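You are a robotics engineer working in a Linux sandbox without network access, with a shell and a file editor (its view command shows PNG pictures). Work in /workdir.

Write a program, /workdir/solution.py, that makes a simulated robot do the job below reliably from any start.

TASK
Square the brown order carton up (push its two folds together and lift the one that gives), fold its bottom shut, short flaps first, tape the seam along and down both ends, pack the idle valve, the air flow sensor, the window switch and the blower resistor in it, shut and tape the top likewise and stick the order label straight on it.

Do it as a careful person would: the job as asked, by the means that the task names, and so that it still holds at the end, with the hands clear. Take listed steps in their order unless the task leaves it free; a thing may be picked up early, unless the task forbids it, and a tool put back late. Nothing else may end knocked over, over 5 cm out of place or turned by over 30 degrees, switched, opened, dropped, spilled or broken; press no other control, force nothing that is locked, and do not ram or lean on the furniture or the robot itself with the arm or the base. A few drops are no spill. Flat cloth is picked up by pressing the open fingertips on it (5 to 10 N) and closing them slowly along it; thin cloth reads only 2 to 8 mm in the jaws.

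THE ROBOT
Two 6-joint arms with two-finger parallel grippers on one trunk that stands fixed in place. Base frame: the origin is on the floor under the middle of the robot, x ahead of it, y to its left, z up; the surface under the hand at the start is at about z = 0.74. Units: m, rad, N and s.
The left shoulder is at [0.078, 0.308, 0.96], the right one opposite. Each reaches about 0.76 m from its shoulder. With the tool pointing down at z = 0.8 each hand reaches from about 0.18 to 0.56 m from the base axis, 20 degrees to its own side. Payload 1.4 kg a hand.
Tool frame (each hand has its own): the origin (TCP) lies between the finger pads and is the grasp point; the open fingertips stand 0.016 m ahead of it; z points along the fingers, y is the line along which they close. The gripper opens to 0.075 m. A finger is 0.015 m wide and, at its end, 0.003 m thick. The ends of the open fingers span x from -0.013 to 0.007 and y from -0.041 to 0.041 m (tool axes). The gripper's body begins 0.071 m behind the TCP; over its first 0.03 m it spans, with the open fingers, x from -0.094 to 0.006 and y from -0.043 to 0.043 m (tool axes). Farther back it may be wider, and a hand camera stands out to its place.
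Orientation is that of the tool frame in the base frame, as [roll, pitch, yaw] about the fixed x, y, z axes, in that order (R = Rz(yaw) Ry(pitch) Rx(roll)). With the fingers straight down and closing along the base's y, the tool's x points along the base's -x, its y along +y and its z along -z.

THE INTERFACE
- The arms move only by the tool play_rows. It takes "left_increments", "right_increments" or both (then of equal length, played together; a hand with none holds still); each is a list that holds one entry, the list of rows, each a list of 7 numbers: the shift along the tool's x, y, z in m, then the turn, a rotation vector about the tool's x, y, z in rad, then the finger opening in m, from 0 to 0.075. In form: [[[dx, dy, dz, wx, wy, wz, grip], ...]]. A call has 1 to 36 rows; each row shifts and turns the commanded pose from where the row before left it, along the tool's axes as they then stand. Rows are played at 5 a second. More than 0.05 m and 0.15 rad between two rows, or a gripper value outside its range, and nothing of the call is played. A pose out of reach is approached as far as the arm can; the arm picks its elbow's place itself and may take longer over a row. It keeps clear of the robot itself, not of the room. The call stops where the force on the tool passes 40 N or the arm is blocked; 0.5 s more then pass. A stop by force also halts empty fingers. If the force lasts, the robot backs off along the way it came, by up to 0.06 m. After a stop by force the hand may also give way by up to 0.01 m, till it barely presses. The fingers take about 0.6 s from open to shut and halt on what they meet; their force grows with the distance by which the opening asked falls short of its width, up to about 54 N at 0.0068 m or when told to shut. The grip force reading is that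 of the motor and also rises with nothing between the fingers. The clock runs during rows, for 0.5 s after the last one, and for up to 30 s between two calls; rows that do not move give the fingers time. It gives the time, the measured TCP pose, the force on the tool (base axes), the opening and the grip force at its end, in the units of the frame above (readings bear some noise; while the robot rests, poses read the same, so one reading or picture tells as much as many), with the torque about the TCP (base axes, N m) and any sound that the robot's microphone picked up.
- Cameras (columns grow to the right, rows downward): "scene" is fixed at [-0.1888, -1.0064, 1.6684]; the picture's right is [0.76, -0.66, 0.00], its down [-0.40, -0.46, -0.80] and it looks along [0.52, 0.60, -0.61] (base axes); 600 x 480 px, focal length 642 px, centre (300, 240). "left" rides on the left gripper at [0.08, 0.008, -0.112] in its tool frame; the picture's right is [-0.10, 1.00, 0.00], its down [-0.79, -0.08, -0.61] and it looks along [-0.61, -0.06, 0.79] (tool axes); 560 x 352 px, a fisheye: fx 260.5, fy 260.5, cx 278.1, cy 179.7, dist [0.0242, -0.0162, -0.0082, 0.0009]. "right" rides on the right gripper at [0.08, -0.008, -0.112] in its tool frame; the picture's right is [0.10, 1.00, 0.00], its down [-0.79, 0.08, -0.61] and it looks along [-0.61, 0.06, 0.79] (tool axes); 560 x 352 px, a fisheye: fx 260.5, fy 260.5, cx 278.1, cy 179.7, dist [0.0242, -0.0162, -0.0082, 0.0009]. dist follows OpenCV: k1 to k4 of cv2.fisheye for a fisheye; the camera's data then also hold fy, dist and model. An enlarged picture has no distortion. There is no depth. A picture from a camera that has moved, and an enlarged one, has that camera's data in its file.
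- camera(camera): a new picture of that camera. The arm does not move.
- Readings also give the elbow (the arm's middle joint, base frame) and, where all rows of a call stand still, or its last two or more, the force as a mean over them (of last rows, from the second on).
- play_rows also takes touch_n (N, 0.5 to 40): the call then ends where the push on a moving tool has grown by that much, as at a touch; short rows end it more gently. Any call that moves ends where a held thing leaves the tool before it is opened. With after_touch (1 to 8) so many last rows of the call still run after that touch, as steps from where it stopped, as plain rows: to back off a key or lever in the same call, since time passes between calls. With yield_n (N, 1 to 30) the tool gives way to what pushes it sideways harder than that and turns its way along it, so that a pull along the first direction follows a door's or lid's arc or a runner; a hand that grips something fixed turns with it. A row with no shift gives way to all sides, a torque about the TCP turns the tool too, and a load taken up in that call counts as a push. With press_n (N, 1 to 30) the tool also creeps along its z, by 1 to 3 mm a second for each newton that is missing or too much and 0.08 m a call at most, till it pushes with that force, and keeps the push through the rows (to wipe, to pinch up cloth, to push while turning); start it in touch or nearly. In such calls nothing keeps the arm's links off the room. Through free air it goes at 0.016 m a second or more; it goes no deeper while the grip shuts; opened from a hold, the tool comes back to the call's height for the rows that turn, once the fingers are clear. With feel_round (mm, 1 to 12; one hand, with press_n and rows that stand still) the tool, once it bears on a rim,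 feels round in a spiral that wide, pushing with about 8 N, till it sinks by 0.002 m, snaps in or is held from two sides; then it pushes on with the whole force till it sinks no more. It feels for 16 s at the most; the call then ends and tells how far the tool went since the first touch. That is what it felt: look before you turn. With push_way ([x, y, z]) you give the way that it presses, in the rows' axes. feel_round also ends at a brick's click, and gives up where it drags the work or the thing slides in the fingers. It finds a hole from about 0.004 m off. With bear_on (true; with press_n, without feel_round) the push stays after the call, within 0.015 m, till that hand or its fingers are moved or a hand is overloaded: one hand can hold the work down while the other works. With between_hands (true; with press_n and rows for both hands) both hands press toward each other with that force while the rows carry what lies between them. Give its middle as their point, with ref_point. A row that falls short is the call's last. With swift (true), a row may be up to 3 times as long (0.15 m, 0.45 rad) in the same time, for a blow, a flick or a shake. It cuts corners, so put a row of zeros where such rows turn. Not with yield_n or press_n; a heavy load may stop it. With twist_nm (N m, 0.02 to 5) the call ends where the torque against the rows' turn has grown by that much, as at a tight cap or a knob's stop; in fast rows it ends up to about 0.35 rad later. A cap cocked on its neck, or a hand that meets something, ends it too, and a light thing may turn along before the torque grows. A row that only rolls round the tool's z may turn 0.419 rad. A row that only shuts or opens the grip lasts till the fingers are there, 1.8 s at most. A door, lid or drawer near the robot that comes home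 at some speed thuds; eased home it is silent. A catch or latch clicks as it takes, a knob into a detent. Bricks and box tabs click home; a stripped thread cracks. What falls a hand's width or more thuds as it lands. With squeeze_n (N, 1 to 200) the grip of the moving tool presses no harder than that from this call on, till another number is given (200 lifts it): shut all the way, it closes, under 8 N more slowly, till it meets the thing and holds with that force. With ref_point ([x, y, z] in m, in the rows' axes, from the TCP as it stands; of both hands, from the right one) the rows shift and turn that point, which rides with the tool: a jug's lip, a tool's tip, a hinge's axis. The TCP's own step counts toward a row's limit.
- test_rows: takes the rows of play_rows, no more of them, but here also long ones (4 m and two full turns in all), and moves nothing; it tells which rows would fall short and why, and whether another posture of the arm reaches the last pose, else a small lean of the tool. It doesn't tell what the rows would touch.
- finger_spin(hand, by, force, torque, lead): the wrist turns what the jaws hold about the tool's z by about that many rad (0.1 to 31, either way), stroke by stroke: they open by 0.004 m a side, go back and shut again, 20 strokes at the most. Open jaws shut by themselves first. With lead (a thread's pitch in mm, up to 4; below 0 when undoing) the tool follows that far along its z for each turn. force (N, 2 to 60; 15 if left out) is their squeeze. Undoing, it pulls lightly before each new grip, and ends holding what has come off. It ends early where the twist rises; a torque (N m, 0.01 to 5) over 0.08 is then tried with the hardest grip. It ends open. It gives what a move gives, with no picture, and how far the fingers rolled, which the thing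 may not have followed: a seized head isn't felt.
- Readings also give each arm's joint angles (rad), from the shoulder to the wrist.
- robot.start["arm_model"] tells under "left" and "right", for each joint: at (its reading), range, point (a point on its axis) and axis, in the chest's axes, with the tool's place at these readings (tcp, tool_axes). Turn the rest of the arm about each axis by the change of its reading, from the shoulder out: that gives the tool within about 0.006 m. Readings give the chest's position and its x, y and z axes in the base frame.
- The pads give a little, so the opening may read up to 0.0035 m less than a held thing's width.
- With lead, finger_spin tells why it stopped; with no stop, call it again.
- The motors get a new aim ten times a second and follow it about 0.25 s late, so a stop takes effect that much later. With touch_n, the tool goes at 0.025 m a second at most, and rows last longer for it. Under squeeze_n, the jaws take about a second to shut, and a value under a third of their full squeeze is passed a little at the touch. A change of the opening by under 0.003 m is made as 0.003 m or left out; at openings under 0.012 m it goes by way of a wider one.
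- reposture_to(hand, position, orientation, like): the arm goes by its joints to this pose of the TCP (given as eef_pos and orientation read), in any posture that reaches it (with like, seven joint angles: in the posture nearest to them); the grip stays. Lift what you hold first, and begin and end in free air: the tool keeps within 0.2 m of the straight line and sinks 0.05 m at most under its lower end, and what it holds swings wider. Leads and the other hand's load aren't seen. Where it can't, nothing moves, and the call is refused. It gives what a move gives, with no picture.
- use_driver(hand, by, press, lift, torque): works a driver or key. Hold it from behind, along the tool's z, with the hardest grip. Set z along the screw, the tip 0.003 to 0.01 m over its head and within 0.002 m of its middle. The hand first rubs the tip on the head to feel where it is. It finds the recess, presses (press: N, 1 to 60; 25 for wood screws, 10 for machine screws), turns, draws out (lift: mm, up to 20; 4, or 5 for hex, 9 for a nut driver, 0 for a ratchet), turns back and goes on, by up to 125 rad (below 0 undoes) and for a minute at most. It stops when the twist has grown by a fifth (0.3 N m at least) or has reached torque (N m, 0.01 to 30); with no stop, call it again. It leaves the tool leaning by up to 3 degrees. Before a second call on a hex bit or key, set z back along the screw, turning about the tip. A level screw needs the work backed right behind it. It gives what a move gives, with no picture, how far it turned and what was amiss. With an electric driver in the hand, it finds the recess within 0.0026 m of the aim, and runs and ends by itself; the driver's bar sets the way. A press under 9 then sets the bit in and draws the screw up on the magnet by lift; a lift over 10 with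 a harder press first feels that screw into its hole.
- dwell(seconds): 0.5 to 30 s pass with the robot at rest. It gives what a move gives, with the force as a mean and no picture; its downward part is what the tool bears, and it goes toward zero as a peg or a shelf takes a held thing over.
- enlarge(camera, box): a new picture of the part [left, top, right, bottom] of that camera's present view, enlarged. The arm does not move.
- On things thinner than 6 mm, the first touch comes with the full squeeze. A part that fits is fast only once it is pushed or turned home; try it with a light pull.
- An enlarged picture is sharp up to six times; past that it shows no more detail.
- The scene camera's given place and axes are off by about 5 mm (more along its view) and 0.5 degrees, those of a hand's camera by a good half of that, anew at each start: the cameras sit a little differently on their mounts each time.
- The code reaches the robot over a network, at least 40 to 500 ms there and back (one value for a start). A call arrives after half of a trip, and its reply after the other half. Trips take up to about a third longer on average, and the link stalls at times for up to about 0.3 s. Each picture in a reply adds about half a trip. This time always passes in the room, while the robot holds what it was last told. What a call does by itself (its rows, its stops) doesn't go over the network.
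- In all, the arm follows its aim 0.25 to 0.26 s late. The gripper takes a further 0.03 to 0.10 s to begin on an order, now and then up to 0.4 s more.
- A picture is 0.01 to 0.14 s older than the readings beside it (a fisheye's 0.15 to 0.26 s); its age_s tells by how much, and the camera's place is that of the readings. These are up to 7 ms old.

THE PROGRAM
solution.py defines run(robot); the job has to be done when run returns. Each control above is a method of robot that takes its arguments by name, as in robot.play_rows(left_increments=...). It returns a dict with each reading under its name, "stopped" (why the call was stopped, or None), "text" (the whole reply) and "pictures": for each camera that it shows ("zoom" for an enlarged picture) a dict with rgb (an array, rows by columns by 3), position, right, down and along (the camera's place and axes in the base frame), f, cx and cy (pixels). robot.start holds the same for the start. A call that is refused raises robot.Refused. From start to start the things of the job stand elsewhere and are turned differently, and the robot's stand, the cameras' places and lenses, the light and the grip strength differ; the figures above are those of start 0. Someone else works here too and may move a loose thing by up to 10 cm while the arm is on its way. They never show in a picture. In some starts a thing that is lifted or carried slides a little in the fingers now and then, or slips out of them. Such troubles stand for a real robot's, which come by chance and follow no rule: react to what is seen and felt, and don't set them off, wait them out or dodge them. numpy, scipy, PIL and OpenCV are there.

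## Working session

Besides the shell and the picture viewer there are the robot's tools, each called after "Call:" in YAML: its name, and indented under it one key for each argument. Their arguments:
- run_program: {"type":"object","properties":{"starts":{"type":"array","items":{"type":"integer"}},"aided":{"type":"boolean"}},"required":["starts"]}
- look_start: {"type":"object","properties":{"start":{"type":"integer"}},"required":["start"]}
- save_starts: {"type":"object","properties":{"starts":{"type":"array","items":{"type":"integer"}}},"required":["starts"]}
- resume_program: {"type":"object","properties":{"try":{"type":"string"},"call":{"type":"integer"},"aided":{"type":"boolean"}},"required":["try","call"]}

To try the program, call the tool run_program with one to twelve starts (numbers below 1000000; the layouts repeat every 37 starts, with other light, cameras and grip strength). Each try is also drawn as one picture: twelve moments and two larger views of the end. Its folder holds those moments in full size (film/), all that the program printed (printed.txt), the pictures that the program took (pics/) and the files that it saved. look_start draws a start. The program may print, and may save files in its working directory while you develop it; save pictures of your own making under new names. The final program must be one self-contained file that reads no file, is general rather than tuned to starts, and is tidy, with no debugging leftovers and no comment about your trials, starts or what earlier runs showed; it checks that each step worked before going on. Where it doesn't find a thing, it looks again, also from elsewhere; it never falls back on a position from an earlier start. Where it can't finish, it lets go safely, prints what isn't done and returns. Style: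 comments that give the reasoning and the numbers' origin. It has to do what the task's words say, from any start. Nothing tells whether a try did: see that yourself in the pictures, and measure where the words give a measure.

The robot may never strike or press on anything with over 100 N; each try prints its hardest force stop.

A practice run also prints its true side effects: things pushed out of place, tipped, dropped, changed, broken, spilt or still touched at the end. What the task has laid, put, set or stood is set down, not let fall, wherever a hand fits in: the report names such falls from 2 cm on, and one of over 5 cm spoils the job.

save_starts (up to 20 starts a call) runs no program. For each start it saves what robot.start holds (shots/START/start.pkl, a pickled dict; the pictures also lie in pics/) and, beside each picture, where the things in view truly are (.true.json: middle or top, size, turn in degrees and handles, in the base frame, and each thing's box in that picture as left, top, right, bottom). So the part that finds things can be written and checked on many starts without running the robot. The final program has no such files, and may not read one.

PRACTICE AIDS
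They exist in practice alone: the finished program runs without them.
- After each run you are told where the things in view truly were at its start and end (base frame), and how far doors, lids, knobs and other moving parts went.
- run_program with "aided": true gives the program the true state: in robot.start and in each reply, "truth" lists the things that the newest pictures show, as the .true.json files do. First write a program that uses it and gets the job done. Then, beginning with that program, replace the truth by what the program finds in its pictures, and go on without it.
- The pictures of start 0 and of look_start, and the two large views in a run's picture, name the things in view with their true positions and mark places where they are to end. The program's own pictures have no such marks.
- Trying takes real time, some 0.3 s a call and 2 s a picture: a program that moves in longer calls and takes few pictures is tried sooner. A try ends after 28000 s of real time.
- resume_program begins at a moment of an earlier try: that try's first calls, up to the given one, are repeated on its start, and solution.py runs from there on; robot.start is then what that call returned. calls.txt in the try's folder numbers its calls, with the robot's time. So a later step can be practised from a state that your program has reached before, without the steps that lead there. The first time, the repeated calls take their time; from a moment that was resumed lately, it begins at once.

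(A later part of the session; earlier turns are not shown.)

```bash
cd /workdir && cat dev/m_fold.py dev/m_carton.py dev/m_job.py
```

```text
# ------------------------------------------------------------------ folding the flaps
# A crease resists with 0.25 to 0.5 N m, far more than the light carton's friction on
# the table can answer. So no flap is pushed from the side: it is pressed from above.

BITE = 0.025                                  # how far the fingers reach over a flap's edge


def astride(holds, carton, edge, angle, lean, reach, finger=0.0):
    """Tool poses with the jaws across a flap. holds: place along the crease, tilt along it and which way round.
    The point that lies finger metres outward of the jaws' middle comes onto the flap, reach from the crease."""
    spot, tilt, turned = holds.T
    tilt = np.radians(tilt)[:, None]
    R = carton.flap(edge, lean)[:3, :3] @ frame_zy(np.sin(tilt) * Y - np.cos(tilt) * Z, turned[:, None] * X)
    point = at(carton.flap(edge, angle), spot[:, None] * Y + reach * Z)
    return held_at(point + finger * carton.flap(edge, lean)[:3, 0], R)


class Folding(Erecting):

    def plan_stroke(self, side, edge, angles, across, aside=0.0):
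        """The fingers' underside stays within 25 degrees of level, so that friction holds both on the flap's edge
        and on the table. The hand comes from outside the carton, or from across it."""
        carton = self.carton
        inward, along, _, middle = carton.crease(edge)[:3].T
        backward = inward if across else -inward                  # from the fingertips to the wrist
        R = attitudes(side, middle, range(15, 86, 5), range(-70, 71, 10), range(-100, 101, 10))
        R = R[-R[:, :, 2] @ backward > 0.8 * np.abs(R[:, :, 2] @ along)]
        ridges = RIDGE_WAY @ np.swapaxes(R, 1, 2)
        slopes = np.degrees(np.arctan2(ridges[..., 2], ridges @ backward))
        slope, lowest = slopes.min(1), (np.arange(len(R)), slopes.argmin(1))
        tips, ridges = (RIDGE_START @ np.swapaxes(R, 1, 2))[lowest], ridges[lowest]
        bearing = tips + BITE * ridges / length(cross(ridges, along))[:, None]
        steps, liking = [], []
        for angle in angles:
            point, under = at(carton.flap(edge, angle), FLAP * Z), bearing
            if not across:
                off = slope - np.interp(angle, (0, 30, 70, 90, 120), (0, 8, 10, 14, 40))
            elif angle < 80:
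                off = slope - 8
            else:
                point, under = at(carton.flap(edge, angle), (FLAP - BITE) * Z), tips
                off = np.minimum(slope - 20, 0)
            fit = np.abs(off) < 9
            if not fit.any():
                return None, np.inf
            spots = np.repeat(np.linspace(-1, 1, 3) * (0.02 if edge in ENDS else 0.035), fit.sum())
            steps.append(pose(point + (aside + spots[:, None]) * along - np.tile(under[fit], (3, 1)), np.tile(R[fit], (3, 1, 1))))
            liking.append(10 * np.abs(spots) + np.tile(off[fit] / 12, 3) ** 2)
        boxes = self.boxes("carton") + (carton.boxes(left=180, right=90) if edge == LEFT else carton.boxes(**{edge: 180}))
        way, worst = self.choose(side, steps, [boxes] * len(steps), liking, opening=0, alone=True)
        return way, worst + 0.3 * across

    def hold_near_flap(self, way):
        """The left hand keeps it level from beyond the carton's end, clear of the right flap and of the hand that folds that."""
        spots = at(self.carton.flap(NEAR, 98), grid([0], (0.02, 0.03, 0.04), (0.045, 0.06)))
        options = np.concatenate([poking(spot, attitudes(LEFT, spot, range(20, 66, 5), rolls=range(-45, 46, 15)), Z) for spot in spots])
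        boxes = self.boxes("carton") + [box for angle in (0, 30, 60, 90) for box in self.carton.boxes(near=180, right=angle)]
        T = self.beside(LEFT, options, 0.06, boxes, 0, swept(RIGHT, way))
        self.go_both({LEFT: pose(0.06 * Z) @ T, RIGHT: pose(0.03 * Z) @ way[0]})
        self.line({LEFT: T}, pace=0.01, push={LEFT: -4 * Z})
        trace(self, LEFT, 'hold')

    def stroke(self, side, edge, angles, way):
        """Lay the shut fingers flat on a flap's edge and stroke it over. Gives how many steps the flap followed."""
        inward = self.carton.crease(edge)[:3, 0]
        for k, (angle, T) in enumerate(zip(angles, way)):
            # The weight that tips a short flap over, measured; a long crease takes more by its length.
            push = np.interp(angle, (0, 15, 50), (0.5, 1.2, 0)) * inward - np.interp(angle, (0, 15, 30, 70, 110), (3.5, 6.5, 7.5, 5, 3)) * Z
            if edge in SIDES:
                push *= LONG / SHORT * np.interp(angle, (45, 90), (1, 2.3 if edge == LEFT else 1))
            self.line({side: T}, pace=0.008, push={side: push})
            trace(self, side, angle)
            if edge in SIDES and self.arm[side].tip[2] > at(T, TIP)[2] + 0.016:       # it is wedged on a short flap
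                self.stay([side], 10, push={side: push - 10 * Z})
                trace(self, side, 'harder')
            if self.arm[side].tip[2] > at(T, TIP)[2] + 0.025:
                return k
        return len(way)

    def lift_off(self, side, way):
        """Back along a stroke as far as the flap springs after the fingers, and up."""
        self.line({side: way[::-1] + [pose(0.05 * Z) @ way[0]]}, pace=0.015, push={side: 0 * Z})

    def stroke_flap(self, edge):
        """Tells whether it gave. The right hand folds both long flaps, the left one from across the right one."""
        angles = (min(self.carton.folded[edge], 12), 15, 30, 50, 70, 88) + (106, 120) * (edge in ENDS)
        hands = product(SIDES, (False, True)) if edge in ENDS else [(RIGHT, edge == LEFT)]
        plans = [(*self.plan_stroke(side, edge, angles, across), side) for side, across in hands]
        way, _, side = min(plans, key=lambda plan: plan[1])
        note(self, side, way, [plan[1] for plan in plans])
        if edge == RIGHT:
            self.hold_near_flap(way)
        else:
            self.make_room(side)
            self.go(side, pose(0.03 * Z) @ way[0], 0)
        done = self.stroke(side, edge, angles, way)
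        self.lift_off(side, way[min(done, 3):done + 1])
        if edge == RIGHT:
            self.line({LEFT: pose(0.06 * Z) @ self.arm[LEFT].aim}, pace=0.015, push={LEFT: 0 * Z})
        return done == len(way)

    def fold_long_flap(self, edge):
        """Tells whether it has gone over; it then springs back to about 45 degrees, and else to about 12."""
        gave = self.stroke_flap(edge)
        self.carton.folded[edge] = 12
        self.find_carton([self.carton.moved()] * int(gave), **{edge: 45 if gave else 12})
        return self.carton.folded[edge] == 45

    def plan_squeeze(self, side, edge, stations):
        carton = self.carton
        holds = grid(np.linspace(-0.05, 0.05, 11), range(-40, 41, 5), (1, -1))
        boxes, leans = self.boxes("carton") + carton.boxes(**{edge: 180}), np.arange(-40, 41, 5)
        poses = np.array([[astride(holds, carton, edge, angle, lean, reach, -opening / 2) for lean in leans]
                          for angle, reach, opening in stations])
        costs = np.array([self.strain(side, T, boxes, opening=station[2], alone=True)[1] + leans[:, None] ** 2 / 900
                          for T, station in zip(poses, stations)])
        total = costs.min(1).sum(0) + 10 * np.abs(holds[:, 0]) + (holds[:, 1] / 30) ** 2
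        best = total.argmin()
        return [T[cost[:, best].argmin(), best] for T, cost in zip(poses, costs)], total.min()

    def squeeze_crease(self, edge, until, seconds):
        """A short flap springs back by 50 to 75 degrees and would jam the long ones.
        Press it down with one finger and shut the jaws on it and its wall, so that it stays level."""
        gap = 0.009 + 0.035 * np.tan(np.radians(180 - until))
        first = min(self.carton.folded[edge], 80)
        stations = [(32, 0.088, OPEN), (first, 0.05, OPEN), (90, 0.05, OPEN), (120, 0.056, OPEN), (until + 6, 0.033, gap)]
        plans = [(*self.plan_squeeze(side, edge, stations), side) for side in SIDES]
        way, _, side = min(plans, key=lambda plan: plan[1])
        note(self, side, way, [plan[1] for plan in plans])
        self.make_room(side)
        self.go(side, way[0], OPEN)
        self.line({side: way[1:4]}, pace=0.008, push={side: -3.5 * Z})
        self.line({side: way[4]}, pace=0.002, grip={side: (OPEN, gap)}, squeeze_n=12)
        self.wait(seconds)
        trace(self, side, until)
        self.line({side: way[3]}, pace=0.004, grip={side: (gap, OPEN)})
        self.line({side: way[2::-1]}, pace=0.012, push={side: 0 * Z})

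# ------------------------------------------------------------------ the carton
# Sizes between the creases, as measured on the carton; its weight in N as read while it hangs in the jaws.

LONG, SHORT, WALL, FLAP, CARD, CARTON_WEIGHT = 0.24, 0.17, 0.101, 0.085, 0.004, 1.1
NEAR, FAR = ENDS = ("near", "far")
INWARD = {NEAR: 0, RIGHT: 90, FAR: 180, LEFT: 270}
SHUT = dict.fromkeys(INWARD, 90)


class Carton:
    """The opened carton. Its frame lies amid the creases of the end in work, x along the seam, z out of that end.
    Its height runs from there to the other end, with that end's flaps while they are open."""

    def __init__(self, frame, height, shear=0.0, folded=None):
        self.frame, self.height, self.shear = frame, height, shear
        self.folded = dict(folded or dict.fromkeys(INWARD, 0.0))

    @property
    def middle(self):
        return at(self.frame, -WALL / 2 * Z)

    def moved(self, x=0.0, y=0.0, yaw=0.0, shear=0.0):
        move = standing(x, y, yaw, 0)
        return Carton(pose(self.middle) @ move @ pose(-self.middle) @ self.frame, self.height, self.shear + shear, self.folded)

    def crease(self, edge):
        """A frame on a flap's crease, x inward. The short flaps are creased one thickness lower."""
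        R, shear = rot(Z, INWARD[edge]), rot(Z, self.shear)
        if edge in ENDS:
            return self.frame @ pose(R @ (-LONG / 2, 0, -CARD), shear @ R)
        return self.frame @ pose(shear @ R @ (-SHORT / 2, 0, 0), R)

    def flap(self, edge, angle=None):
        """That frame turned with the flap, which runs along its z."""
        return self.crease(edge) @ pose(R=rot(Y, self.folded[edge] if angle is None else angle))

    def boxes(self, **angles):
        boxes = []
        for edge in INWARD:
            crease, half = self.crease(edge), np.array([CARD, SHORT if edge in ENDS else LONG, 0]) / 2
            depth = self.height - 2 * CARD * (edge in ENDS)
            flap = crease @ pose(R=rot(Y, angles.get(edge, self.folded[edge])))
            boxes += [Box(crease, -half - depth * Z, half), Box(flap, -half, half + FLAP * Z)]
        return boxes

    def tape(self, eye):
        """The corners of the tape along the seam, which is 0.048 wide, unless that point sees it only edge on or from behind."""
        strip = Box(self.frame, (-LONG / 2, -0.02, CARD / 2), (LONG / 2, 0.02, CARD / 2))
        return [strip.corners()] if unit(at(inv(self.frame), eye))[2] > 0.25 else []

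    def resting(self, table):
        """The four ways in which it may come to rest round its long axis, the nearest first."""
        points, axis = at(inv(self.frame), np.vstack(corners_of(self.boxes()))), self.frame[:3, 0] * (1, 1, 0)
        middle = (points.min(0) + points.max(0)) / 2
        frames = [held_at(at(self.frame, middle), frame_zx(rot(axis, turn) @ Z, axis), middle) for turn in (0, 90, 180, 270)]
        return [Carton(pose((table - at(frame, points)[:, 2].min()) * Z) @ frame, self.height, self.shear, self.folded)
                for frame in sorted(frames, key=lambda frame: apart(frame, self.frame)[1])]

# ------------------------------------------------------------------ the job

class Job(Labelling):

    def steps(self):
        return [("finding the things", self.find_all), ("making room", self.clear_gun), ("squaring the carton up", self.square_up),
                ("standing it up", self.stand_up), ("folding the bottom", self.fold_flaps), ("taping the bottom", self.tape_seam), ("turning it over", self.turn_upright),
                ("packing the parts", self.pack), ("folding the top", self.fold_flaps), ("taping the top", self.tape_seam),
                ("putting the tape gun back", self.return_gun), ("laying the label on", self.stick_label),
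                ("pressing the label down", self.smooth_label)]

    def persist(self, step):
        """After a mishap: let go, look at the carton, and go on with the step from how things then stand."""
        for _ in range(3):
            try:
                return step()
            except Missed as trouble:
                print('MISSED', trouble)
                self.let_go()
                if self.carton:
                    self.find_carton()
        step()


def run(robot):
    job = Job(robot)
    steps = job.steps()
    try:
        while steps:
            job.persist(steps[0][1])
            del steps[0]
    except (Failed, robot.Refused) as trouble:
        print("Stopped, because %s. Not done: %s." % (trouble, ", ".join(name for name, _ in steps)))
    job.let_go()
```

```bash
cd /workdir && cat dev/m_find.py dev/m_things.py
```

```text
# ------------------------------------------------------------------ finding the things

CELL = 0.004
GROUND = np.stack(np.meshgrid(np.arange(0.1, 1.1, CELL), np.arange(-1, 0.7, CELL), 0, indexing="ij"), -1)[:, :, 0]


def fused(views, stuff, height):
    """What the views say, from -1 to 1, about each cell of a level sheet. Near and steep views count most."""
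    points, total, weight = GROUND + height * Z, 0, 1e-3
    for view in views:
        way = points - view.frame[:3, 3]
        evidence = view.sample(view.evidence(stuff), points) * (way[..., 2] / length(way) ** 2) ** 2
        total, weight = total + evidence, weight + np.abs(evidence)
    return total / weight


def blobs(mask, thinnest):
    """The cells of each connected patch, the largest first."""
    size = int(thinnest / CELL) | 1
    mask = cv2.morphologyEx(np.uint8(mask), cv2.MORPH_OPEN, cv2.getStructuringElement(cv2.MORPH_ELLIPSE, (size, size)))
    count, labels = cv2.connectedComponents(mask, connectivity=4)
    return sorted((GROUND[labels == k][:, :2] for k in range(1, count)), key=len, reverse=True)


def rectangle(cells):
    """Middle, heading of the longer side, and both sides of the tightest rectangle."""
    middle, sides, angle = cv2.minAreaRect(np.float32(cells))
    return np.array([*middle, angle + 90 * (sides[0] < sides[1])]), np.sort(sides)[::-1]


def likest(found, sides, name):
    """The patch that is most like a rectangle with these sides."""
    misfits = [length(rectangle(cells)[1] / sides - 1) for cells in found]
    if min(misfits, default=1) > 0.45:
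        raise Failed("the %s is not in sight" % name)
    return found[np.argmin(misfits)]


def within(outline, points):
    """How far points lie inside a convex outline that runs anticlockwise."""
    inward = unit(np.roll(outline, -1, 0) - outline) @ [[0, 1], [-1, 0]]
    return (points[..., :2] @ inward.T - dot(outline, inward)).min(-1)


class Finding(Seeing):

    outline = carton = None                   # the table's outline, and the carton once it is open
    taped, packed = False, 0                  # the bottom, and how many parts

    def look(self, side):
        view = super().look(side)
        if self.outline is not None:
            view.mark_table(self.outline, self.table)
        return view

    def find_all(self):
        views = self.survey()
        self.find_table(views)
        self.find_flat(views, level=0.008)
        self.find_sheet(views)
        self.find_gun(views)
        self.find_label(views)
        self.gun_home = self.gun
        if not self.find_parts(views, 4) and not self.look_for_parts(4, self.parts + [self.label]):
            raise Failed("not all four parts are in sight")

    def expect(self, carton):
        self.carton, self.solids["carton"] = carton, carton.boxes()

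    def view_carton(self, again):
        """Pictures from each hand that has the carton in sight; a free hand goes to look if none has it whole."""
        points = np.vstack(corners_of(self.solids["carton"]))
        shares = {side: self.share_seen(side, arm.aim[None], points)[0] for side, arm in self.arm.items() if not arm.push.any()}
        views = []
        if again or max(shares.values()) < 0.8:
            side = RIGHT if again % 2 and not len(self.arm[RIGHT].load) or LEFT not in shares else LEFT
            views.append(self.look_at(side, points, 0.38, again))
            del shares[side]
        return views + [self.look(side) for side in shares if shares[side] > 0.4]

    def fit_carton(self, patches, carton, shear):
        for spread in ((0.012, 0.012, 4, shear), (0.05, 0.05, 15, shear), (0.006, 0.006, 3, shear)):
            change, match = fit(patches, lambda *move: corners_of(carton.moved(*move).boxes()), np.zeros(4), spread)
            carton = carton.moved(*change)
            if match > 0.95 and length(change[:2]) < 0.025:
                break
        return sum(patch.under(corners_of(carton.boxes())).sum() for patch in patches), match, carton

    def gapes(self, views, carton):
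        """For a carton just turned over: 1 if its opening is as unevenly lit as an inside (by 0.3 and more), -1 if as evenly as a wall."""
        opening = at(carton.frame, grid(np.linspace(-0.1, 0.1, 20), np.linspace(-0.065, 0.065, 14), [-carton.height]))
        lights = [view.sample(np.where(view.hidden, np.nan, view.light), opening[None], np.nan) for view in views]
        spreads = [np.ptp(np.nanpercentile(light, (15, 85))) for light in lights if np.isfinite(light).sum() > 60]
        return np.clip((max(spreads, default=0.2) - 0.2) / 0.1, -1, 1) * (carton.frame[2, 2] < -0.5)

    def find_carton(self, rivals=(), shear=2.5, **folded):
        """Put right where the carton stands and, till it is taped, how far it is out of square. Rivals are other ways it may be.
        Gives how well its tape is seen, from -1 to 1."""
        self.carton.folded.update(folded)
        self.solids["carton"] = [box for carton in (self.carton, *rivals) for box in carton.boxes()]
        for again in range(3):
            views = self.view_carton(again)
            for view in views:
                view.hide_boxes(self.boxes("carton", "sheet", "trunk"), nearer=length(self.carton.middle - view.frame[:3, 3]) + 0.08)
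            patches = patches_of(views, "card", self.carton.middle, 0.25)
            fits = [self.fit_carton(patches, carton, 0 if self.taped else shear) for carton in (self.carton, *rivals)]
            # Its outline is much the same whichever side it lies on, but its tape and its opening tell.
            strips = [Patch(view, "tape", self.carton.middle, 0.25) for view in views if min(self.carton.folded.values()) == 90]
            tapes = [np.concatenate([[0], *(strip.under(carton.tape(strip.frame[:3, 3])) for strip in strips)]) for _, _, carton in fits]
            scores = np.array([area * (1 + 0.06 * self.gapes(views, carton)) + tape.sum() for (area, _, carton), tape in zip(fits, tapes)])
            best = scores.argmax() if scores.max() > scores[0] + 0.012 * abs(fits[0][0]) else 0
            _, match, carton = fits[best]
            seen(self, views, carton, match); (rivals or strips) and print('  rivals', [(round(f[0]), round(t.sum()), round(agreement(t), 2)) for f, t in zip(fits, tapes)])
            if match > 0.88 - 0.04 * again:
                self.expect(carton)
                return agreement(tapes[best])
        raise Failed("the carton does not stand as it should")

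    def find_table(self, views):
        blue = [cells for cells in blobs(fused(views, "thing", self.table) < -0.6, 0.03) if len(cells) * CELL ** 2 > 0.02]
        if not blue:
            raise Failed("the table is not in sight")
        self.outline = cv2.approxPolyDP(cv2.convexHull(np.float32(np.vstack(blue))), 0.008, True)[:, 0]
        self.on_table = within(self.outline, GROUND) > 0.004
        for view in views:
            view.mark_table(self.outline, self.table)

    def find_flat(self, views, level=0.0):
        """The flat carton, and from it the table's height where the views allow that."""
        cells = likest(blobs((fused(views, "card", self.table + 0.01) > 0.3) & self.on_table, 0.1), (0.41, 0.27), "flat carton")
        guess = np.r_[rectangle(cells)[0], self.table]
        # The dark slots between the flaps lie 0.035 from the middle, away from the fold that gives.
        slots = grid(np.arange(-0.045, -0.025, 0.001), (-0.11, -0.09, -0.07, 0.07, 0.09, 0.11), [0.012]).reshape(-1, 6, 3)
        contrast = np.array([[np.ptp(view.sample(np.where(view.hidden, np.nan, view.light), at(standing(*guess), slots * (way, 1, 1)), np.nan), 0)
                              for view in views] for way in (1, -1)])
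        guess[2] += 180 * (np.nanmedian(contrast[1]) > np.nanmedian(contrast[0]))
        found, _ = fit(patches_of(views, "card", guess[[0, 1, 3]], 0.27, 8),
                       lambda *place: corners_of(flat_boxes(standing(*place) @ pose(-SHORT / 2 * X))), guess, (0.006, 0.006, 1.5, level))
        self.table, self.flat = found[3], standing(*found) @ pose(-SHORT / 2 * X)
        self.solids["carton"] = flat_boxes(self.flat)

    def find_sheet(self, views):
        white = blobs((fused(views, "paper", self.table + 0.01) > 0.5) & self.on_table, 0.02)
        if not white:
            raise Failed("the instruction sheet is not in sight")
        # Its foot is the longest edge that faces the robot.
        hull = cv2.approxPolyDP(cv2.convexHull(np.float32(white[0])), 0.015, True)[:, 0]
        edges = np.roll(hull, -1, 0) - hull
        k = edges[:, 1].argmin()
        foot = standing(*(hull[k] + edges[k] / 2), heading(edges[k]) + 90, self.table)
        found, _ = fit(patches_of(views, "paper", at(foot, (0.07, 0, 0.13)), 0.3),
                       lambda *place: corners_of(sheet_boxes(foot @ standing(*place, 0))[:1]), np.zeros(3), (0.01, 0.02, 2))
        self.solids["sheet"] = sheet_boxes(foot @ standing(*found, 0))

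    def find_gun(self, views):
        """The roll's hub is the broadest red thing on the table, and what is red beside that is the handle."""
        height = self.table + GUN_HALF
        for view in views:
            view.hide_boxes(self.solids["sheet"][:1] + self.solids["carton"])
        roll = GROUND[self.on_table][cv2.blur(fused(views, "red", height + GUN_HALF), (15, 15))[self.on_table].argmax(), :2]
        red = roll - GROUND[fused(views, "red", height) > 0.3][:, :2]
        yaw = heading(red[np.abs(length(red) - 0.14) < 0.055].sum(0)) - 11
        guess = np.r_[roll - (rot(Z, yaw) @ ROLL)[:2], yaw]
        found, match = fit(patches_of(views, "gun", (*guess[:2], height), 0.19),
                           lambda *place: [at(standing(*place, height), solid) for solid in GUN_SHAPE], guess, (0.012, 0.012, 6))
        seen_gun(self, views, match, standing(*found, height))
        if match < 0.6:
            raise Failed("the tape gun is not in sight")
        self.expect_gun(standing(*found, height))

    def expect_gun(self, gun):
        self.gun, self.solids["gun"] = gun, gun_boxes(gun)

    def find_label(self, views):
        height = self.table + FEEDER_HEIGHT
        guess = rectangle(likest(blobs((fused(views, "paper", height) > 0) & self.on_table, 0.04), LABEL[:2], "label"))[0]
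        found, _ = fit(patches_of(views, "paper", (*guess[:2], height), 0.1),
                       lambda *place: [Box(standing(*place, height), -LABEL / 2, LABEL / 2).corners()], guess, (0.004, 0.004, 3))
        # The feeder hands the label out towards the worker.
        self.label = standing(*found[:2], wrap(found[2], 180), height)
        self.solids["feeder"] = feeder_boxes(self.label)

    def expect_parts(self, parts):
        self.parts, self.solids["parts"] = list(parts), [*map(part_box, parts)]

    def find_parts(self, views, count):
        """Whatever else lies on the table and has a part's size. Tells whether there are that many."""
        height, found = self.table + PART[2] / 2, []
        known = self.boxes("trunk", "parts")
        for view in views:
            view.hide_boxes(known + [Box(self.label, -LABEL / 2, LABEL / 2)])
        clear = np.min([box.distance(GROUND + height * Z) for box in known], 0) > 0.008
        for cells in blobs((fused(views, "part", height) > 0.4) & self.on_table & clear, 0.012):
            sides = rectangle(cells)[1]
            if 0.0006 < len(cells) * CELL ** 2 < 0.009 and (sides > (0.04, 0.016)).all() and min(length(cells[0] - FOOT[side][:2]) for side in SIDES) < 0.85:
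                # Two parts that nearly touch make one patch.
                shares = cv2.kmeans(np.float32(cells), 1 + int(sides[0] > 0.105), None, (cv2.TERM_CRITERIA_MAX_ITER, 20, 0), 3,
                                    cv2.KMEANS_PP_CENTERS)[1][:, 0]
                for own in (cells[shares == k] for k in set(shares)):
                    found.append(self.fit_part(views, standing(*own.mean(0), heading(np.linalg.eigh(np.cov(own.T))[1][:, 1]), self.table)))
        seen_parts(self, views, found)
        self.expect_parts([part for part, match in sorted(found, key=lambda fitted: -fitted[1])[:count] if match > 0.2])
        return len(self.parts) == count

    def look_for_parts(self, count, near):
        """Round the places where parts were last known to be."""
        points = at_each(np.array(near), 0.07 * Box.SIGNS[::2] * (1, 1, 0)).reshape(-1, 3) * (1, 1, 0) + self.table * Z
        views = []
        for again in range(6):
            views.append(self.look_at(SIDES[again % 3 == 2], points, 0.4, again, self.boxes("trunk", "parts", "sheet", "gun")))
            if self.find_parts(views, count):
                return True
        return False

    def fit_part(self, views, guess, turned=12):
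        found, match = fit(patches_of(views, "part", at(guess, PART[2] / 2 * Z), 0.075),
                           lambda x, y, yaw, *size: [part_box(guess @ standing(x, y, yaw, 0), size).corners()],
                           np.r_[0, 0, 0, PART - 0.01 * Y], (0.004, 0.004, turned, 0.002, 0.005, 0.002))
        return guess @ standing(*found[:3], 0), match

# ------------------------------------------------------------------ the other things
# Sizes as measured on them. The tape gun's frame lies amid it as it lies on its side:
# x towards the nose, z up. It rolls towards its -y.

GUN_HALF, GUN_WEIGHT = 0.029, 4.2
GUN_BALANCE, GUN_TOP = np.array([0.01, 0, 0]), np.array([0.015, 0.003, GUN_HALF])
ROLLER, ROLLER_RADIUS = np.array([0.141, -0.05, 0.003]), 0.0125
ROLL, ROLL_RADIUS, HANDLE_Y = np.array([0.036, 0.0085, 0]), 0.054, -0.0175
GUN_BALLS = np.array([[*(ROLLER + z * Z), ROLLER_RADIUS] for z in (0.013, -0.013)] + [[0.1, -0.025, 0, 0.025], [*ROLL, 0.058]]
                     + [[x, HANDLE_Y, 0, 0.018] for x in (-0.04, -0.075, -0.11, -0.14)])
GUN_SHAPE = [np.array([ROLL + ROLL_RADIUS * rot(Z, angle) @ X + z * Z for angle in range(0, 360, 20) for z in (-0.027, 0.027)]),
             Box(pose(), (-0.1535, HANDLE_Y - 0.011, -0.018), (-0.023, HANDLE_Y + 0.011, 0.014)).corners()]
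LABEL, FEEDER_HEIGHT = np.array([0.114, 0.076, 0]), 0.075
PART = np.array([0.074, 0.044, 0.031])        # the four parts are within 0.006 of this


def part_box(place, size=PART + 0.006):
    """A part's frame lies on the table under its middle."""
    return Box(place, np.multiply(size, (-0.5, -0.5, 0)), np.multiply(size, (0.5, 0.5, 1)))


def gun_boxes(gun):
    return [Box(gun, (-0.02, -0.05, -GUN_HALF), (0.092, 0.063, GUN_HALF)), Box(gun, (0.09, -0.063, -GUN_HALF), (0.154, -0.01, GUN_HALF)),
            Box(gun, (-0.154, -0.03, -0.018), (-0.02, -0.005, 0.016))]


def feeder_boxes(label):
    """The label's x runs from its free end into the feeder."""
    return [Box(label, (-0.033, -0.06, -FEEDER_HEIGHT), (0.085, 0.06, 0))]


def sheet_boxes(foot):
    """The instruction sheet, leaning back along x from the middle of its foot, and the stand behind it."""
    return [Box(foot @ pose(R=rot(Y, 30)), (0, -0.215, 0), (0.06, 0.215, 0.315)), Box(foot, (0.08, -0.215, 0), (0.26, 0.215, 0.12))]


def flat_boxes(flat):
    """The flat carton's layers. Its frame lies on the table under the lower long wall, x towards the fold that gives."""
    half, gap = WALL / 2 + FLAP, CARD / 2
    return [Box(flat, (gap - LONG / 2, -half, 0), (LONG / 2, half, CARD)),
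            Box(flat @ pose(-LONG / 2 * X, rot(Y, -2)), (gap, CARD - half, 0.003), (SHORT + gap, half - CARD, 0.007)),
            Box(flat, (SHORT - LONG / 2 + gap, -half, 0.005), (SHORT + LONG / 2 - gap, half, 0.013))]
```

```bash
cd /workdir && cat dev/m_plan.py
```

```text
# ------------------------------------------------------------------ choosing poses and ways

def grid(*values):
    return np.stack(np.meshgrid(*values, indexing="ij"), -1).reshape(-1, len(values)).astype(float)


def over(excess, tolerance):
    """A cost that is 0 without excess and 1 at the tolerance."""
    return (np.maximum(excess, 0) / tolerance) ** 2


def attitudes(side, point, leans=range(-30, 81, 10), swings=range(-45, 46, 15), rolls=range(-105, 106, 15)):
    """Tool orientations near a point: leaning away from the shoulder, swung to the side and rolled (degrees)."""
    lean, swing, roll = grid(leans, swings, rolls).T
    q = np.stack([heading(point - FOOT[side]) + 0 * lean, 0 * lean, 0 * lean, 180 - lean, swing, roll], -1)
    return forward(side, np.radians(q))[:, :3, :3]


def rise(R, normal):
    """By how many degrees the shut fingers rise from a face that their tips touch."""
    return np.degrees(np.arcsin((unit(RIDGE_WAY) @ np.swapaxes(R, -1, -2) @ normal).min(-1)))


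def poking(point, R, normal):
    """Tool poses that put the foremost corner of the shut fingertips on a point of a face."""
    corners = RIDGE_START @ np.swapaxes(R, 1, 2)
    return pose(point - corners[np.arange(len(R)), (corners @ normal).argmin(1)], R)


def swept(side, way, *load):
    """The balls (x, y, z, radius) that an arm fills on its way."""
    centres, radii = body_balls(side, inverse(side, np.array(way))[0], 0.022, *load)
    return np.c_[centres.reshape(-1, 3), np.tile(radii, len(way))]


def other(side):
    return LEFT if side == RIGHT else RIGHT


class Planner(Arms):
    """Arms that know what stands round them."""

    def __init__(self, robot):
        super().__init__(robot)
        self.table = 0.74
        self.solids = {"trunk": TRUNK}

    def boxes(self, *without):
        """All solids but these, given by name or as boxes."""
        return [box for name, boxes in self.solids.items() for box in boxes if name not in without and box not in without]

    def gaps(self, side, q, boxes, opening=None, alone=False, load=None):
        """The centre of each ball of the arm and how clear it is of the table, the boxes and the other arm."""
        arm, mate = self.arm[side], self.arm[other(side)]
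        load = arm.load if load is None else load
        centres, radii = body_balls(side, q, arm.grip if opening is None else opening, load)
        free = centres[..., 2] - self.table
        for box in boxes:
            free = np.minimum(free, box.distance(centres))
        # The hand and its load may also meet their own upper arm, whose balls come last.
        riding = len(FINGER) * 2 + len(PALM) + len(load)
        own = length(centres[..., :riding, None, :] - centres[..., None, -4:, :]) - radii[-4:]
        free[..., :riding] = np.minimum(free[..., :riding], own.min(-1))
        if not alone:
            balls, sizes = body_balls(mate.side, mate.q, mate.grip, mate.load)
            free = np.minimum(free, (cdist(centres.reshape(-1, 3), balls) - sizes).min(-1).reshape(free.shape))
        return centres, free - radii

    def strain(self, side, poses, boxes, touching=2, **how):
        """Joint angles, and a cost that passes 1 as a joint nears its limit or a ball, but the first few, a box."""
        q, room = inverse(side, poses)
        cost = over(0.2 - room, 0.12) + 100 * (room < 0)
        near = room > -0.1
        free = self.gaps(side, q[near], boxes, **how)[1][:, touching:]
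        cost[near] += ((np.maximum(0.025 - free, 0) / 0.018) ** 3).max(-1)
        return q, cost

    def choose(self, side, steps, boxes=None, liking=None, **how):
        """One pose from each step's options, so that the whole way is easy, clear and smooth. Gives its worst cost too."""
        total = before = None
        trail = []
        for k, options in enumerate(steps):
            q, cost = self.strain(side, options, boxes[k] if boxes else self.boxes(), **how)
            cost = cost + (liking[k] if liking else 0)
            keep = np.argsort(cost)[:400]
            q, cost = q[keep], cost[keep]
            onward = np.zeros((len(q), 1)) if k == 0 else total + 3 * cdist(q, before, "sqeuclidean")
            trail.append((options[keep], cost, onward.argmin(1)))
            total, before = cost + onward.min(1), q
        way, worst, index = [], 0, total.argmin()
        for options, cost, came_from in trail[::-1]:
            way, worst, index = [options[index]] + way, max(worst, cost[index]), came_from[index]
        return way, worst

    def easiest(self, side, options, moves, boxes, liking=0, **how):
        """The option that is best at its worst when it is carried through these moves, and that cost."""
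        costs = np.zeros(len(options))
        for k, move in enumerate(moves):
            hopeful = np.argsort(costs + liking)[:600 if k else None]
            costs[np.setdiff1d(np.arange(len(costs)), hopeful)] = np.inf
            costs[hopeful] = np.maximum(costs[hopeful], self.strain(side, move @ options[hopeful], boxes, **how)[1])
        return options[(costs + liking).argmin()], (costs + liking).min()

    def beside(self, side, options, lift, boxes, opening, taken):
        """The easiest of these poses, reached from that high above, that keeps off the balls taken by the other arm."""
        q, cost = self.strain(side, options, boxes, touching=4, opening=opening, alone=True)
        cost += self.strain(side, pose(lift * Z) @ options, boxes, touching=4, opening=opening, alone=True)[1]
        good = np.argsort(cost)[:2500]
        centres, radii = body_balls(side, q[good], opening)
        free = (cdist(centres.reshape(-1, 3), taken[:, :3]) - taken[:, 3]).min(1).reshape(len(good), -1) - radii
        cost = cost[good] + (np.maximum(0.04 - free.min(1), 0) / 0.025) ** 3 + (1 + options[good, 2, 2])
        note(self, side, [options[good[cost.argmin()]]], [cost.min(), 1000 + 1000 * free.min(1)[cost.argmin()]])
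        return options[good[cost.argmin()]]

    def route(self, side, goal, opening):
        """A clear joint path: the shortest way through a cloud of postures, checked link by link."""
        arm, boxes = self.arm[side], self.boxes()
        ends = np.array([arm.q, goal])
        opening = max(opening, arm.grip)
        end_centres, end_free = self.gaps(side, ends, boxes, opening)

        def link(a, b, step):
            return np.linspace(a, b, 2 + int(np.abs((b - a) * SWEEP).max() / step))

        def clear(a, b, margin):
            # The ends may lie close to something, so the margin opens like a funnel from them.
            centres, free = self.gaps(side, link(a, b, 0.008), boxes, opening)
            funnel = (end_free[:, None] + 0.2 * length(centres - end_centres[:, None])).min(0)
            return (free > np.minimum(margin, funnel - 0.004)).all()

        random = np.random.default_rng(0)
        tools = forward(side, ends)[random.integers(2, size=150)]
        away = random.uniform((-0.1, -0.1, 0), (0.06, 0.1, 0.25), (150, 3)) - 0.05 * tools[:, :3, 2]
        backed, room = inverse(side, pose(away * random.uniform(0.2, 1, (150, 1))) @ tools)
        loose = ends[0] + random.uniform(size=(150, 1)) * (goal - ends[0]) + random.normal(0, 0.35, (150, 6))
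        raised = [q - (0, shoulder, 0, 0, 0, 0) for q in np.linspace(*ends, 5) for shoulder in (0.2, 0.4, 0.6, 0.8)]
        # A long way over something is found sooner among few postures.
        clouds = [np.vstack([backed[room > 0.03][:count], np.clip(more, LOW + 0.1, HIGH - 0.1)]) for count, more in ((150, loose), (12, raised))]
        for margin, cloud in product((0.03, 0.015, 0.005), clouds):
            nodes = np.array([*ends, *(q for q in cloud if clear(q, q, margin))]) if not clear(*ends, margin) else ends
            lengths = cdist(nodes * SWEEP, nodes * SWEEP) + 0.02
            for _ in range(300):
                before = dijkstra(lengths, indices=0, return_predecessors=True)[1]
                if before[1] < 0:
                    break
                chain = [1]
                while chain[0]:
                    chain.insert(0, before[chain[0]])
                links = list(zip(chain, chain[1:]))
                blocked = [pair for pair in links if not clear(*nodes[list(pair)], margin)]
                if not blocked:
                    return [q for pair in links for q in [*link(*nodes[list(pair)], 0.03)[1:], nodes[pair[1]]]]
                for pair in blocked:
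                    lengths[pair] = 0
        raise Missed("the %s arm finds no clear way" % side)

    def go(self, side, T, opening=None):
        """Through free air to a pose."""
        opening = self.arm[side].grip if opening is None else opening
        goal, room = inverse(side, T)
        if room < -0.05:
            raise Missed("the %s arm cannot reach" % side)
        for _ in range(3):
            path = self.route(side, np.clip(goal, LOW, HIGH), opening)
            if self.play({side: path}, push={side: np.zeros(3)}, grip={side: opening}):
                return
        raise Missed("the %s arm is blocked on its way" % side)

    def go_both(self, poses):
        """With shut jaws. The arm whose goal is the clearer of the other arm goes first."""
        room = {side: self.gaps(side, inverse(side, T)[0], [], 0)[1][6:].min() for side, T in poses.items()}
        first = max(room, key=room.get)
        if room[first] < 0.02:
            self.make_room(first)
        for side in (first, other(first)):
            self.go(side, poses[side], 0)

    def park(self, side):
        """Drawn in and turned outward, high above the table."""
        T = forward(side, np.radians([-5 if side == LEFT else -35, -15, 85, 75, 0, 0]))
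        if apart(T, self.arm[side].aim)[0] > 0.01:
            self.go(side, T)

    def make_room(self, side):
        self.park(other(side))

    def set_down(self, side, way):
        """Down along these poses, open just enough, and back."""
        arm = self.arm[side]
        self.go(side, way[0])
        self.settle(side, within=0.003)
        self.line({side: way[1:]}, pace=0.008)
        trace(self, side, 'down %.4f' % arm.gap)
        arm.empty()
        self.stay([side])
        self.set_grip(side, min(max(arm.gap, 0.04) + 0.016, OPEN))
        self.line({side: way[-2::-1]}, pace=0.014)

    def let_go(self):
        """After a mishap: stop pushing, draw the hands up, put back what they still hold, and park them."""
        for side, arm in self.arm.items():
            if not (arm.holding and len(arm.load)):
                arm.empty()
                self.set_grip(side, min(arm.gap + 0.02, OPEN), push={side: 0 * Z})
            with suppress(Failed):
                self.line({side: pose(0.04 * Z - 0.02 * arm.aim[:3, 2]) @ arm.aim}, pace=0.008, push={side: 0 * Z})
        for side in SIDES + SIDES:            # the first may have to wait for the second
            with suppress(Failed):
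                if self.arm[side].holding:
                    self.set_down(side, [pose(z * Z) @ self.arm[side].taken_at for z in (0.05, 0)])
                self.arm[side].empty()
                self.park(side)
```

```bash
cd /workdir && ls runs/089* runs/088_start66 | head -40; tail -5 runs/089*/calls.txt | cut -c1-400; cat dev/dbg.py | head -80; cat dev/x_run.py; cat tmp/e4.py
```

```text
runs/088_start66:
calls.txt
film
film.png
hand0174.png
hand0212.png
hand0216.png
hand0287.png
hand0294.png
hand0366.png
hand0373.png
hand0444.png
hand0450.png
hand0569.png
hand0610.png
hand0617.png
hand0677.png
hand0684.png
hand0751.png
hand0758.png
hand0817.png
hand0856.png
hand0862.png
log.txt
pics
printed.txt
ready0.pkl
ready0_262.pkl
ready0_341.pkl
ready0_420.pkl
ready0_583.pkl
ready0_652.pkl
ready0_728.pkl
ready0_831.pkl
s5.pkl
seen0139.jpg
seen0150.jpg
seen0159.jpg
seen0166.jpg
seen0188.jpg
14 38.5 s play_rows
15 43.3 s play_rows
16 44.7 s play_rows
17 49.8 s play_rows
18 51.5 s play_rows
import pickle, time
np.set_printoptions(precision=4, suppress=True, linewidth=200)
TRUTH = {}
Arm.force=property(lambda self:np.array(self.readings[self.side + "_ft_force"]))
_call0 = Arms.call
NCALL = [0]
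def _take(r):
    for t in r.get('truth', []): TRUTH[t['name'].replace('brown order carton ', '')] = t
def _call(self, control, **a):
    r = _call0(self, control, **a); NCALL[0] += 1
    _take(r)
    if control in ('play_rows', 'dwell'):
        for l in r['text'].split('\n'):
            if l.strip() and not l.startswith(('clock', 'left_', 'right_', 'chest', 'left joints', 'right joints', 'truth', 'stops so far')): print('   >> [%d]' % NCALL[0], l[:200])
    return r
Arms.call = _call
_init0 = Arms.__init__
def _init(self, robot):
    _take(robot.start)
    if 'left_eef_pos' not in robot.start: robot.start.update(robot.dwell(seconds=.5)); NCALL[0] += 1
    _init0(self, robot)
Arms.__init__ = _init
def rep(g, h, tag=''):
    a = g.arm[h]; m = a.tool; c = a.aim
    print(tag, h, 'err', ((at(m, a.push_at) - at(c, a.push_at)) @ (g.carton.frame[:3,:3] if hasattr(g,'carton') else np.eye(3)) * 1000).round(), 'F', a.force, 'gap', a.gap)
def cam(g, c): return g.call('camera', camera=c)['pictures'][c]
def fproj(p, P):
    d = np.asarray(P) - p['position']; x, y, z = d @ p['right'], d @ p['down'], d @ p['along']
    if p.get('model') != 'fisheye': return np.stack([x / z * p['f'] + p['cx'], y / z * p['f'] + p['cy']], -1)
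    r = np.hypot(x, y) + 1e-12; t = np.arctan2(r, z); k = p['dist']
    t = t * (1 + k[0] * t**2 + k[1] * t**4 + k[2] * t**6 + k[3] * t**8)
    return np.stack([x / r * t * p['f'] + p['cx'], y / r * t * p['fy'] + p['cy']], -1)
_SC = []
def zoomat(g, P, w=150):
    if not _SC: _SC.append(cam(g, 'scene'))
    c = np.clip(fproj(_SC[0], P), [w / 2, w * .4], [600 - w / 2, 480 - w * .4])
    return g.call('enlarge', camera='scene', box=[int(b) for b in (c[0] - w / 2, c[1] - w * .4, c[0] + w / 2, c[1] + w * .4)])['pictures']['zoom']
def hzoom(g, h, P, w=200):
    c = np.clip(fproj(cam(g, h), P), [w / 2, w * .4], [560 - w / 2, 352 - w * .4])
    return g.call('enlarge', camera=h, box=[int(b) for b in (c[0] - w / 2, c[1] - w * .4, c[0] + w / 2, c[1] + w * .4)])['pictures']['zoom']
def angles(g, c='scene'):
    TRUTH.clear(); cam(g, c)
    short = lambda k: ''.join(w[0] for w in k.split())
    t = TRUTH.get('inside', {})
    print('   t=%.1f' % g.readings['clock'], ' '.join('%s=%.0f' % (short(k), t['now']) for k, t in sorted(TRUTH.items(), key=lambda x: x[0].split()[::-1]) if 'now' in t and abs(t['now'])>2.5 and 'wall' not in k), t.get('top'), t.get('yaw'))
class _P(pickle.Pickler):
    def persistent_id(self, o):
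        if isinstance(o, type) and o.__module__ == Arms.__module__: return o.__name__
class _U(pickle.Unpickler):
    def persistent_load(self, n): return globals()[n]
def save(g, name='state', **extra):
    import os
    if os.path.exists(name + '.pkl'): name += '_%d' % NCALL[0]
    _P(open(name + '.pkl', 'wb')).dump(({k: v for k, v in g.__dict__.items() if k not in ('robot', 'patches')}, extra, NCALL[0])); print('SAVED', name, 'after call', NCALL[0], 't=%.0f' % g.readings['clock'])
def load(g, run, name='state'):
    d, extra, n = _U(open('/workdir/runs/%s/%s.pkl' % (run, name), 'rb')).load()
    if hasattr(g, 'readings') and not globals().get('DRY'): d.pop('readings')
    g.__dict__.update(d); NCALL[0] += n
    for a in g.arm.values(): a.readings = g.readings
    return extra
def box_true(g,guess=None):
    """box frame from the truth of whatever is in view: origin mid walls, x along, z bottom->top"""
    TRUTH.clear()
    for c in ('scene','left','right'): cam(g,c)
    short = lambda k: ''.join(w[0] for w in k.split())
    print('   t=%.1f' % g.readings['clock'], ' '.join('%s=%.0f' % (short(k), t['now']) for k, t in sorted(TRUTH.items(), key=lambda x: x[0].split()[::-1]) if 'now' in t and abs(t['now'])>2.5 and k not in ('back wall','right wall')),end='')
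    return box_of(TRUTH)
def box_of(TRUTH,show=1):
    M={'left wall':None}
    A=[];B=[]
    for w,(x,y,h) in {'front':(0,.085,.0505),'back':(0,-.085,.0505),'left':(-.12,0,.0465),'right':(.12,0,.0465)}.items():
        if w+' wall' in TRUTH: A.append([x,y,0]);B.append(TRUTH[w+' wall']['centre'])
        for e,s in (('bottom',-1),('top',1)):
            k='%s %s flap'%(w,e)
            if k in TRUTH: A.append([x,y,s*h]);B.append(TRUTH[k]['pivot'])
    A=np.array(A,float);B=np.array(B)
    if len(A)<3: return None
    R=Rotation.align_vectors(B-B.mean(0),A-A.mean(0))[0].as_matrix();T=pose(B.mean(0)-R@A.mean(0),R)
    show and print('  box',T[:3,3].round(3),'yaw %.1f'%heading(T[:3,0]),'z',T[:3,2].round(2))
    return T
import builtins,traceback
if not DRY:
    _LOG=open('log.txt','w')
    def print(*a,**k): k.pop('file',0); builtins.print(*a,file=_LOG,flush=True,**k)
def run(robot):
    global TRACE
    TRACE=not DRY
    g=Job(robot); steps=g.steps(); k=FIRST
    if RESUME and not DRY: load(g,*RESUME); FIX(g)
    try:
        for k in range(0 if DRY else FIRST,LAST):
            print('== %d %s [%d] t=%.0f'%(k,steps[k][0],NCALL[0],g.readings['clock']))
            g.persist(steps[k][1]); save(g,'s%d'%(k+1) if k else 'found')
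        builtins.print('DONE',LAST)
    except (Failed,robot.Refused) as e:
        if DRY: raise
        print(traceback.format_exc()); builtins.print('FAILED step',k,e)
    except Exception:
        print(traceback.format_exc()); raise
    g.let_go(); DRY or box_true(g)
RESUME=None; FIRST=0; LAST=13; LIMIT=9000; FIX=lambda g:None
def run(robot):
    g=Job(robot); a=g.arm[RIGHT]
    def err(t): builtins.print(t,[((g.arm[s].tip-at(g.arm[s].aim,TIP))*1000).round().tolist() for s in SIDES],[np.degrees(g.arm[s].q-g.arm[s].joints).round(1).tolist() for s in SIDES])
    Q=np.radians([-35,-15,85,75,0,0]); P=np.radians([-5,-15,85,75,0,0])
    def home(t):
        g.play({RIGHT:np.linspace(a.q,Q+.05,20),LEFT:np.linspace(g.arm[LEFT].q,P+.05,20)}); g.play({RIGHT:[Q]*4,LEFT:[P]*4}); err(t)
    def raw(rows,**o):
        for r in rows: a.sent=a.sent@pose(r[:3],turn_by(r[3:6]))
        r=g.call('play_rows',right_increments=[[[float(x) for x in r] for r in rows]],**o); builtins.print([l[:210] for l in r['text'].split('\n') if 'reach' in l or 'stopped' in l])
        builtins.print('  sent-reading',((a.sent[:3,3]-a.reading[:3,3])*1000).round(),np.degrees(turn_of(a.reading[:3,:3].T@a.sent[:3,:3])).round(1))
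    home('first')
    raw([[0,0,0,0,-.1,0,0]]*4+[[0,0,0,0,.1,0,0]]*4); home('passing pitch-, kept')
    raw([[0,0,0,0,.1,0,0]]*4+[[0,0,0,0,-.1,0,0]]*4); home('passing pitch+, kept')
    raw([[0,0,0,0,.1,0,0]]*4); home('ending pitch+, kept')
    raw([[0,0,0,0,-.1,0,0]]*4); home('ending pitch-, kept')
    g.play({RIGHT:np.linspace(a.q,np.radians([-35,30,45,45,0,0]),20)})
    raw([[*(a.sent[:3,:3].T@[.012,-.008,.012]),0,0,0,0]]*4); home('stretch, kept')
```

```bash
cd /workdir && cat dev/m_kin.py; cat runs/089*/log.txt | cut -c1-260 | tail -40
```

```text
from contextlib import suppress
from itertools import product

import numpy as np
import cv2
from scipy.optimize import least_squares, minimize
from scipy.sparse.csgraph import dijkstra
from scipy.spatial.distance import cdist
from scipy.spatial.transform import Rotation

LEFT, RIGHT = SIDES = ("left", "right")
X, Y, Z = np.eye(3)


class Failed(Exception):
    """A step did not work and could not be put right."""


class Missed(Failed):
    """A thing was not where it had been seen, has left the jaws or is in the way. Worth another try."""


# ------------------------------------------------------------------ geometry

def length(v):
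    return np.linalg.norm(v, axis=-1)


def unit(v):
    v = np.asarray(v, float)
    return v / (length(v)[..., None] + 1e-12)


def dot(a, b):
    return (np.asarray(a) * b).sum(-1)


def cross(a, b):
    a, b = np.asarray(a), np.asarray(b)
    return a[..., [1, 2, 0]] * b[..., [2, 0, 1]] - a[..., [2, 0, 1]] * b[..., [1, 2, 0]]


def turn_by(vector):
    return cv2.Rodrigues(np.asarray(vector, float))[0]


def turn_of(R):
    return Rotation.from_matrix(R).as_rotvec()


def rot(axis, degrees):
    return turn_by(unit(axis) * np.radians(degrees))


def pose(p=(0, 0, 0), R=np.eye(3)):
    T = np.zeros(np.broadcast_shapes(np.shape(p)[:-1], np.shape(R)[:-2]) + (4, 4))
    T[..., :3, :3], T[..., :3, 3], T[..., 3, 3] = R, p, 1
    return T


def standing(x, y, yaw, z):
    return pose((x, y, z), rot(Z, yaw))


def inv(T):
    return pose(-T[:3, :3].T @ T[:3, 3], T[:3, :3].T)


def at(T, points):
    return np.asarray(points, float) @ T[:3, :3].T + T[:3, 3]


def frame_zx(z, x):
    z = unit(z)
    x = unit(x - z * dot(z, x)[..., None])
    return np.stack([x, cross(z, x), z + 0 * x], -1)


def frame_zy(z, y):
    return frame_zx(z, cross(y, z))


def between(A, B, t):
    turn = turn_of(A[:3, :3].T @ B[:3, :3])
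    return pose(A[:3, 3] * (1 - t) + B[:3, 3] * t, A[:3, :3] @ turn_by(turn * t))


def apart(A, B):
    """Distance and angle between two poses."""
    cosine = (np.trace(A[:3, :3].T @ B[:3, :3]) - 1) / 2
    return np.linalg.norm(A[:3, 3] - B[:3, 3]), np.arccos(np.clip(cosine, -1, 1))


def heading(v):
    return np.degrees(np.arctan2(v[1], v[0]))


def wrap(degrees, period=360):
    return (degrees + period / 2) % period - period / 2


# ------------------------------------------------------------------ kinematics
# Lengths and ranges are those of robot.start["arm_model"]: a turntable, three
# pitch joints in one upright plane, then the wrist's yaw and roll.

FOOT = {LEFT: np.array([0.06, 0.3, 0.96]), RIGHT: np.array([0.06, -0.3, 0.96])}
SHOULDER, UPPER, FORE, WRIST = 0.02, 0.264, 0.2523, 0.074
FORE_BEND = np.arctan2(0.06, 0.245)
WRIST_IN_TOOL = np.array([-0.044, 0, -0.1663])
LOW = np.array([-2.58, -1.536, 0.035, -1.536, -1.536, -2.059])
HIGH = np.array([2.58, 2.059, 3.054, 1.536, 1.536, 2.059])
SWEEP = np.array([0.45, 0.45, 0.4, 0.26, 0.22, 0.2])      # about how far the hand moves for a radian of each joint
TIP = np.array([0, 0, 0.016])
OPEN = 0.075


def arm_plane(q1):
    """Unit vectors along and across the upright plane that the arm works in."""
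    zero = np.zeros_like(q1)
    return np.stack([np.cos(q1), np.sin(q1), zero], -1), np.stack([-np.sin(q1), np.cos(q1), zero], -1)


def inverse(side, T):
    """Joint angles for one tool pose or many, and the room left to the nearest limit (rad; 0.1 m of reach is 1)."""
    x, z = T[..., :3, 0], T[..., :3, 2]
    wrist = T[..., :3, :3] @ WRIST_IN_TOOL + T[..., :3, 3] - FOOT[side]
    q1 = np.arctan2(wrist[..., 1], wrist[..., 0])
    out, across = arm_plane(q1)
    pitch = np.arctan2(dot(z, out), z[..., 2]) % (2 * np.pi)
    q5 = np.arcsin(np.clip(dot(z, across), -1, 1))
    x0 = np.cos(pitch)[..., None] * out - np.sin(pitch)[..., None] * Z
    q6 = np.arctan2(dot(cross(x0, x), z), dot(x0, x))
    r = dot(wrist, out) - WRIST * np.sin(pitch) - SHOULDER
    h = wrist[..., 2] - WRIST * np.cos(pitch)
    span = np.hypot(r, h)
    bend = np.arccos(np.clip((span ** 2 - UPPER ** 2 - FORE ** 2) / (2 * UPPER * FORE), -1, 1))
    q2 = np.arctan2(r, h) - np.arctan2(FORE * np.sin(bend), UPPER + FORE * np.cos(bend))
    q3 = bend + FORE_BEND
    q = np.stack([q1, q2, q3, pitch - q2 - q3, q5, q6], -1)
    return q, np.minimum(np.minimum(q - LOW, HIGH - q).min(-1), 10 * (UPPER + FORE - span))


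def skeleton(side, q):
    """Tool pose, and a point and the axis of each joint, for one set of joint angles or many."""
    q = np.asarray(q, float)
    out, across = arm_plane(q[..., 0])
    q2, q3, q4, q5, q6 = (q[..., k, None] for k in range(1, 6))

    def lean(angle):
        return np.sin(angle) * out + np.cos(angle) * Z

    pitch = q2 + q3 + q4
    shoulder = FOOT[side] + SHOULDER * out
    elbow = shoulder + UPPER * lean(q2)
    cuff = elbow + FORE * lean(q2 + q3 - FORE_BEND)
    wrist = cuff + WRIST * lean(pitch)
    z = np.cos(q5) * lean(pitch) + np.sin(q5) * across
    x0 = lean(pitch + np.pi / 2)
    x = np.cos(q6) * x0 + np.sin(q6) * cross(z, x0)
    R = np.stack([x, cross(z, x), z], -1)
    points = np.stack([FOOT[side] + 0 * out, shoulder, elbow, cuff, wrist, wrist], -2)
    axes = np.stack([Z + 0 * out, across, across, across, -x0, z], -2)
    return pose(wrist - R @ WRIST_IN_TOOL, R), points, axes


def forward(side, q):
    return skeleton(side, q)[0]


def lever(side, q, point):
    """How a point of the tool moves with each joint (6 x 3)."""
    T, points, axes = skeleton(side, q)
    return cross(axes, at(T, point) - points)


def held_at(point, R, in_tool=TIP):
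    """The tool pose that puts a point of the tool, by default the fingertips, there."""
    return pose(np.asarray(point, float) - R @ in_tool, R)
   >> [6] right hand out of reach, approached as far as the arm can: row 3 (row 3: joint 4 at its end (1 is at the shoulder); short by 0.001 m and 0.105 rad)
   >> [7] right hand out of reach, approached as far as the arm can: row 3 (row 3: joint 4 at its end (1 is at the shoulder); short by 0.009 m and 0.052 rad)
   >> [9] right hand out of reach, approached as far as the arm can: row 3 (row 3: joint 4 at its end (1 is at the shoulder); short by 0.001 m and 0.105 rad)
   >> [16] right hand out of reach, approached as far as the arm can: row 3 (row 3: the arm is stretched; short by 0.019 m and 0.0 rad)
```

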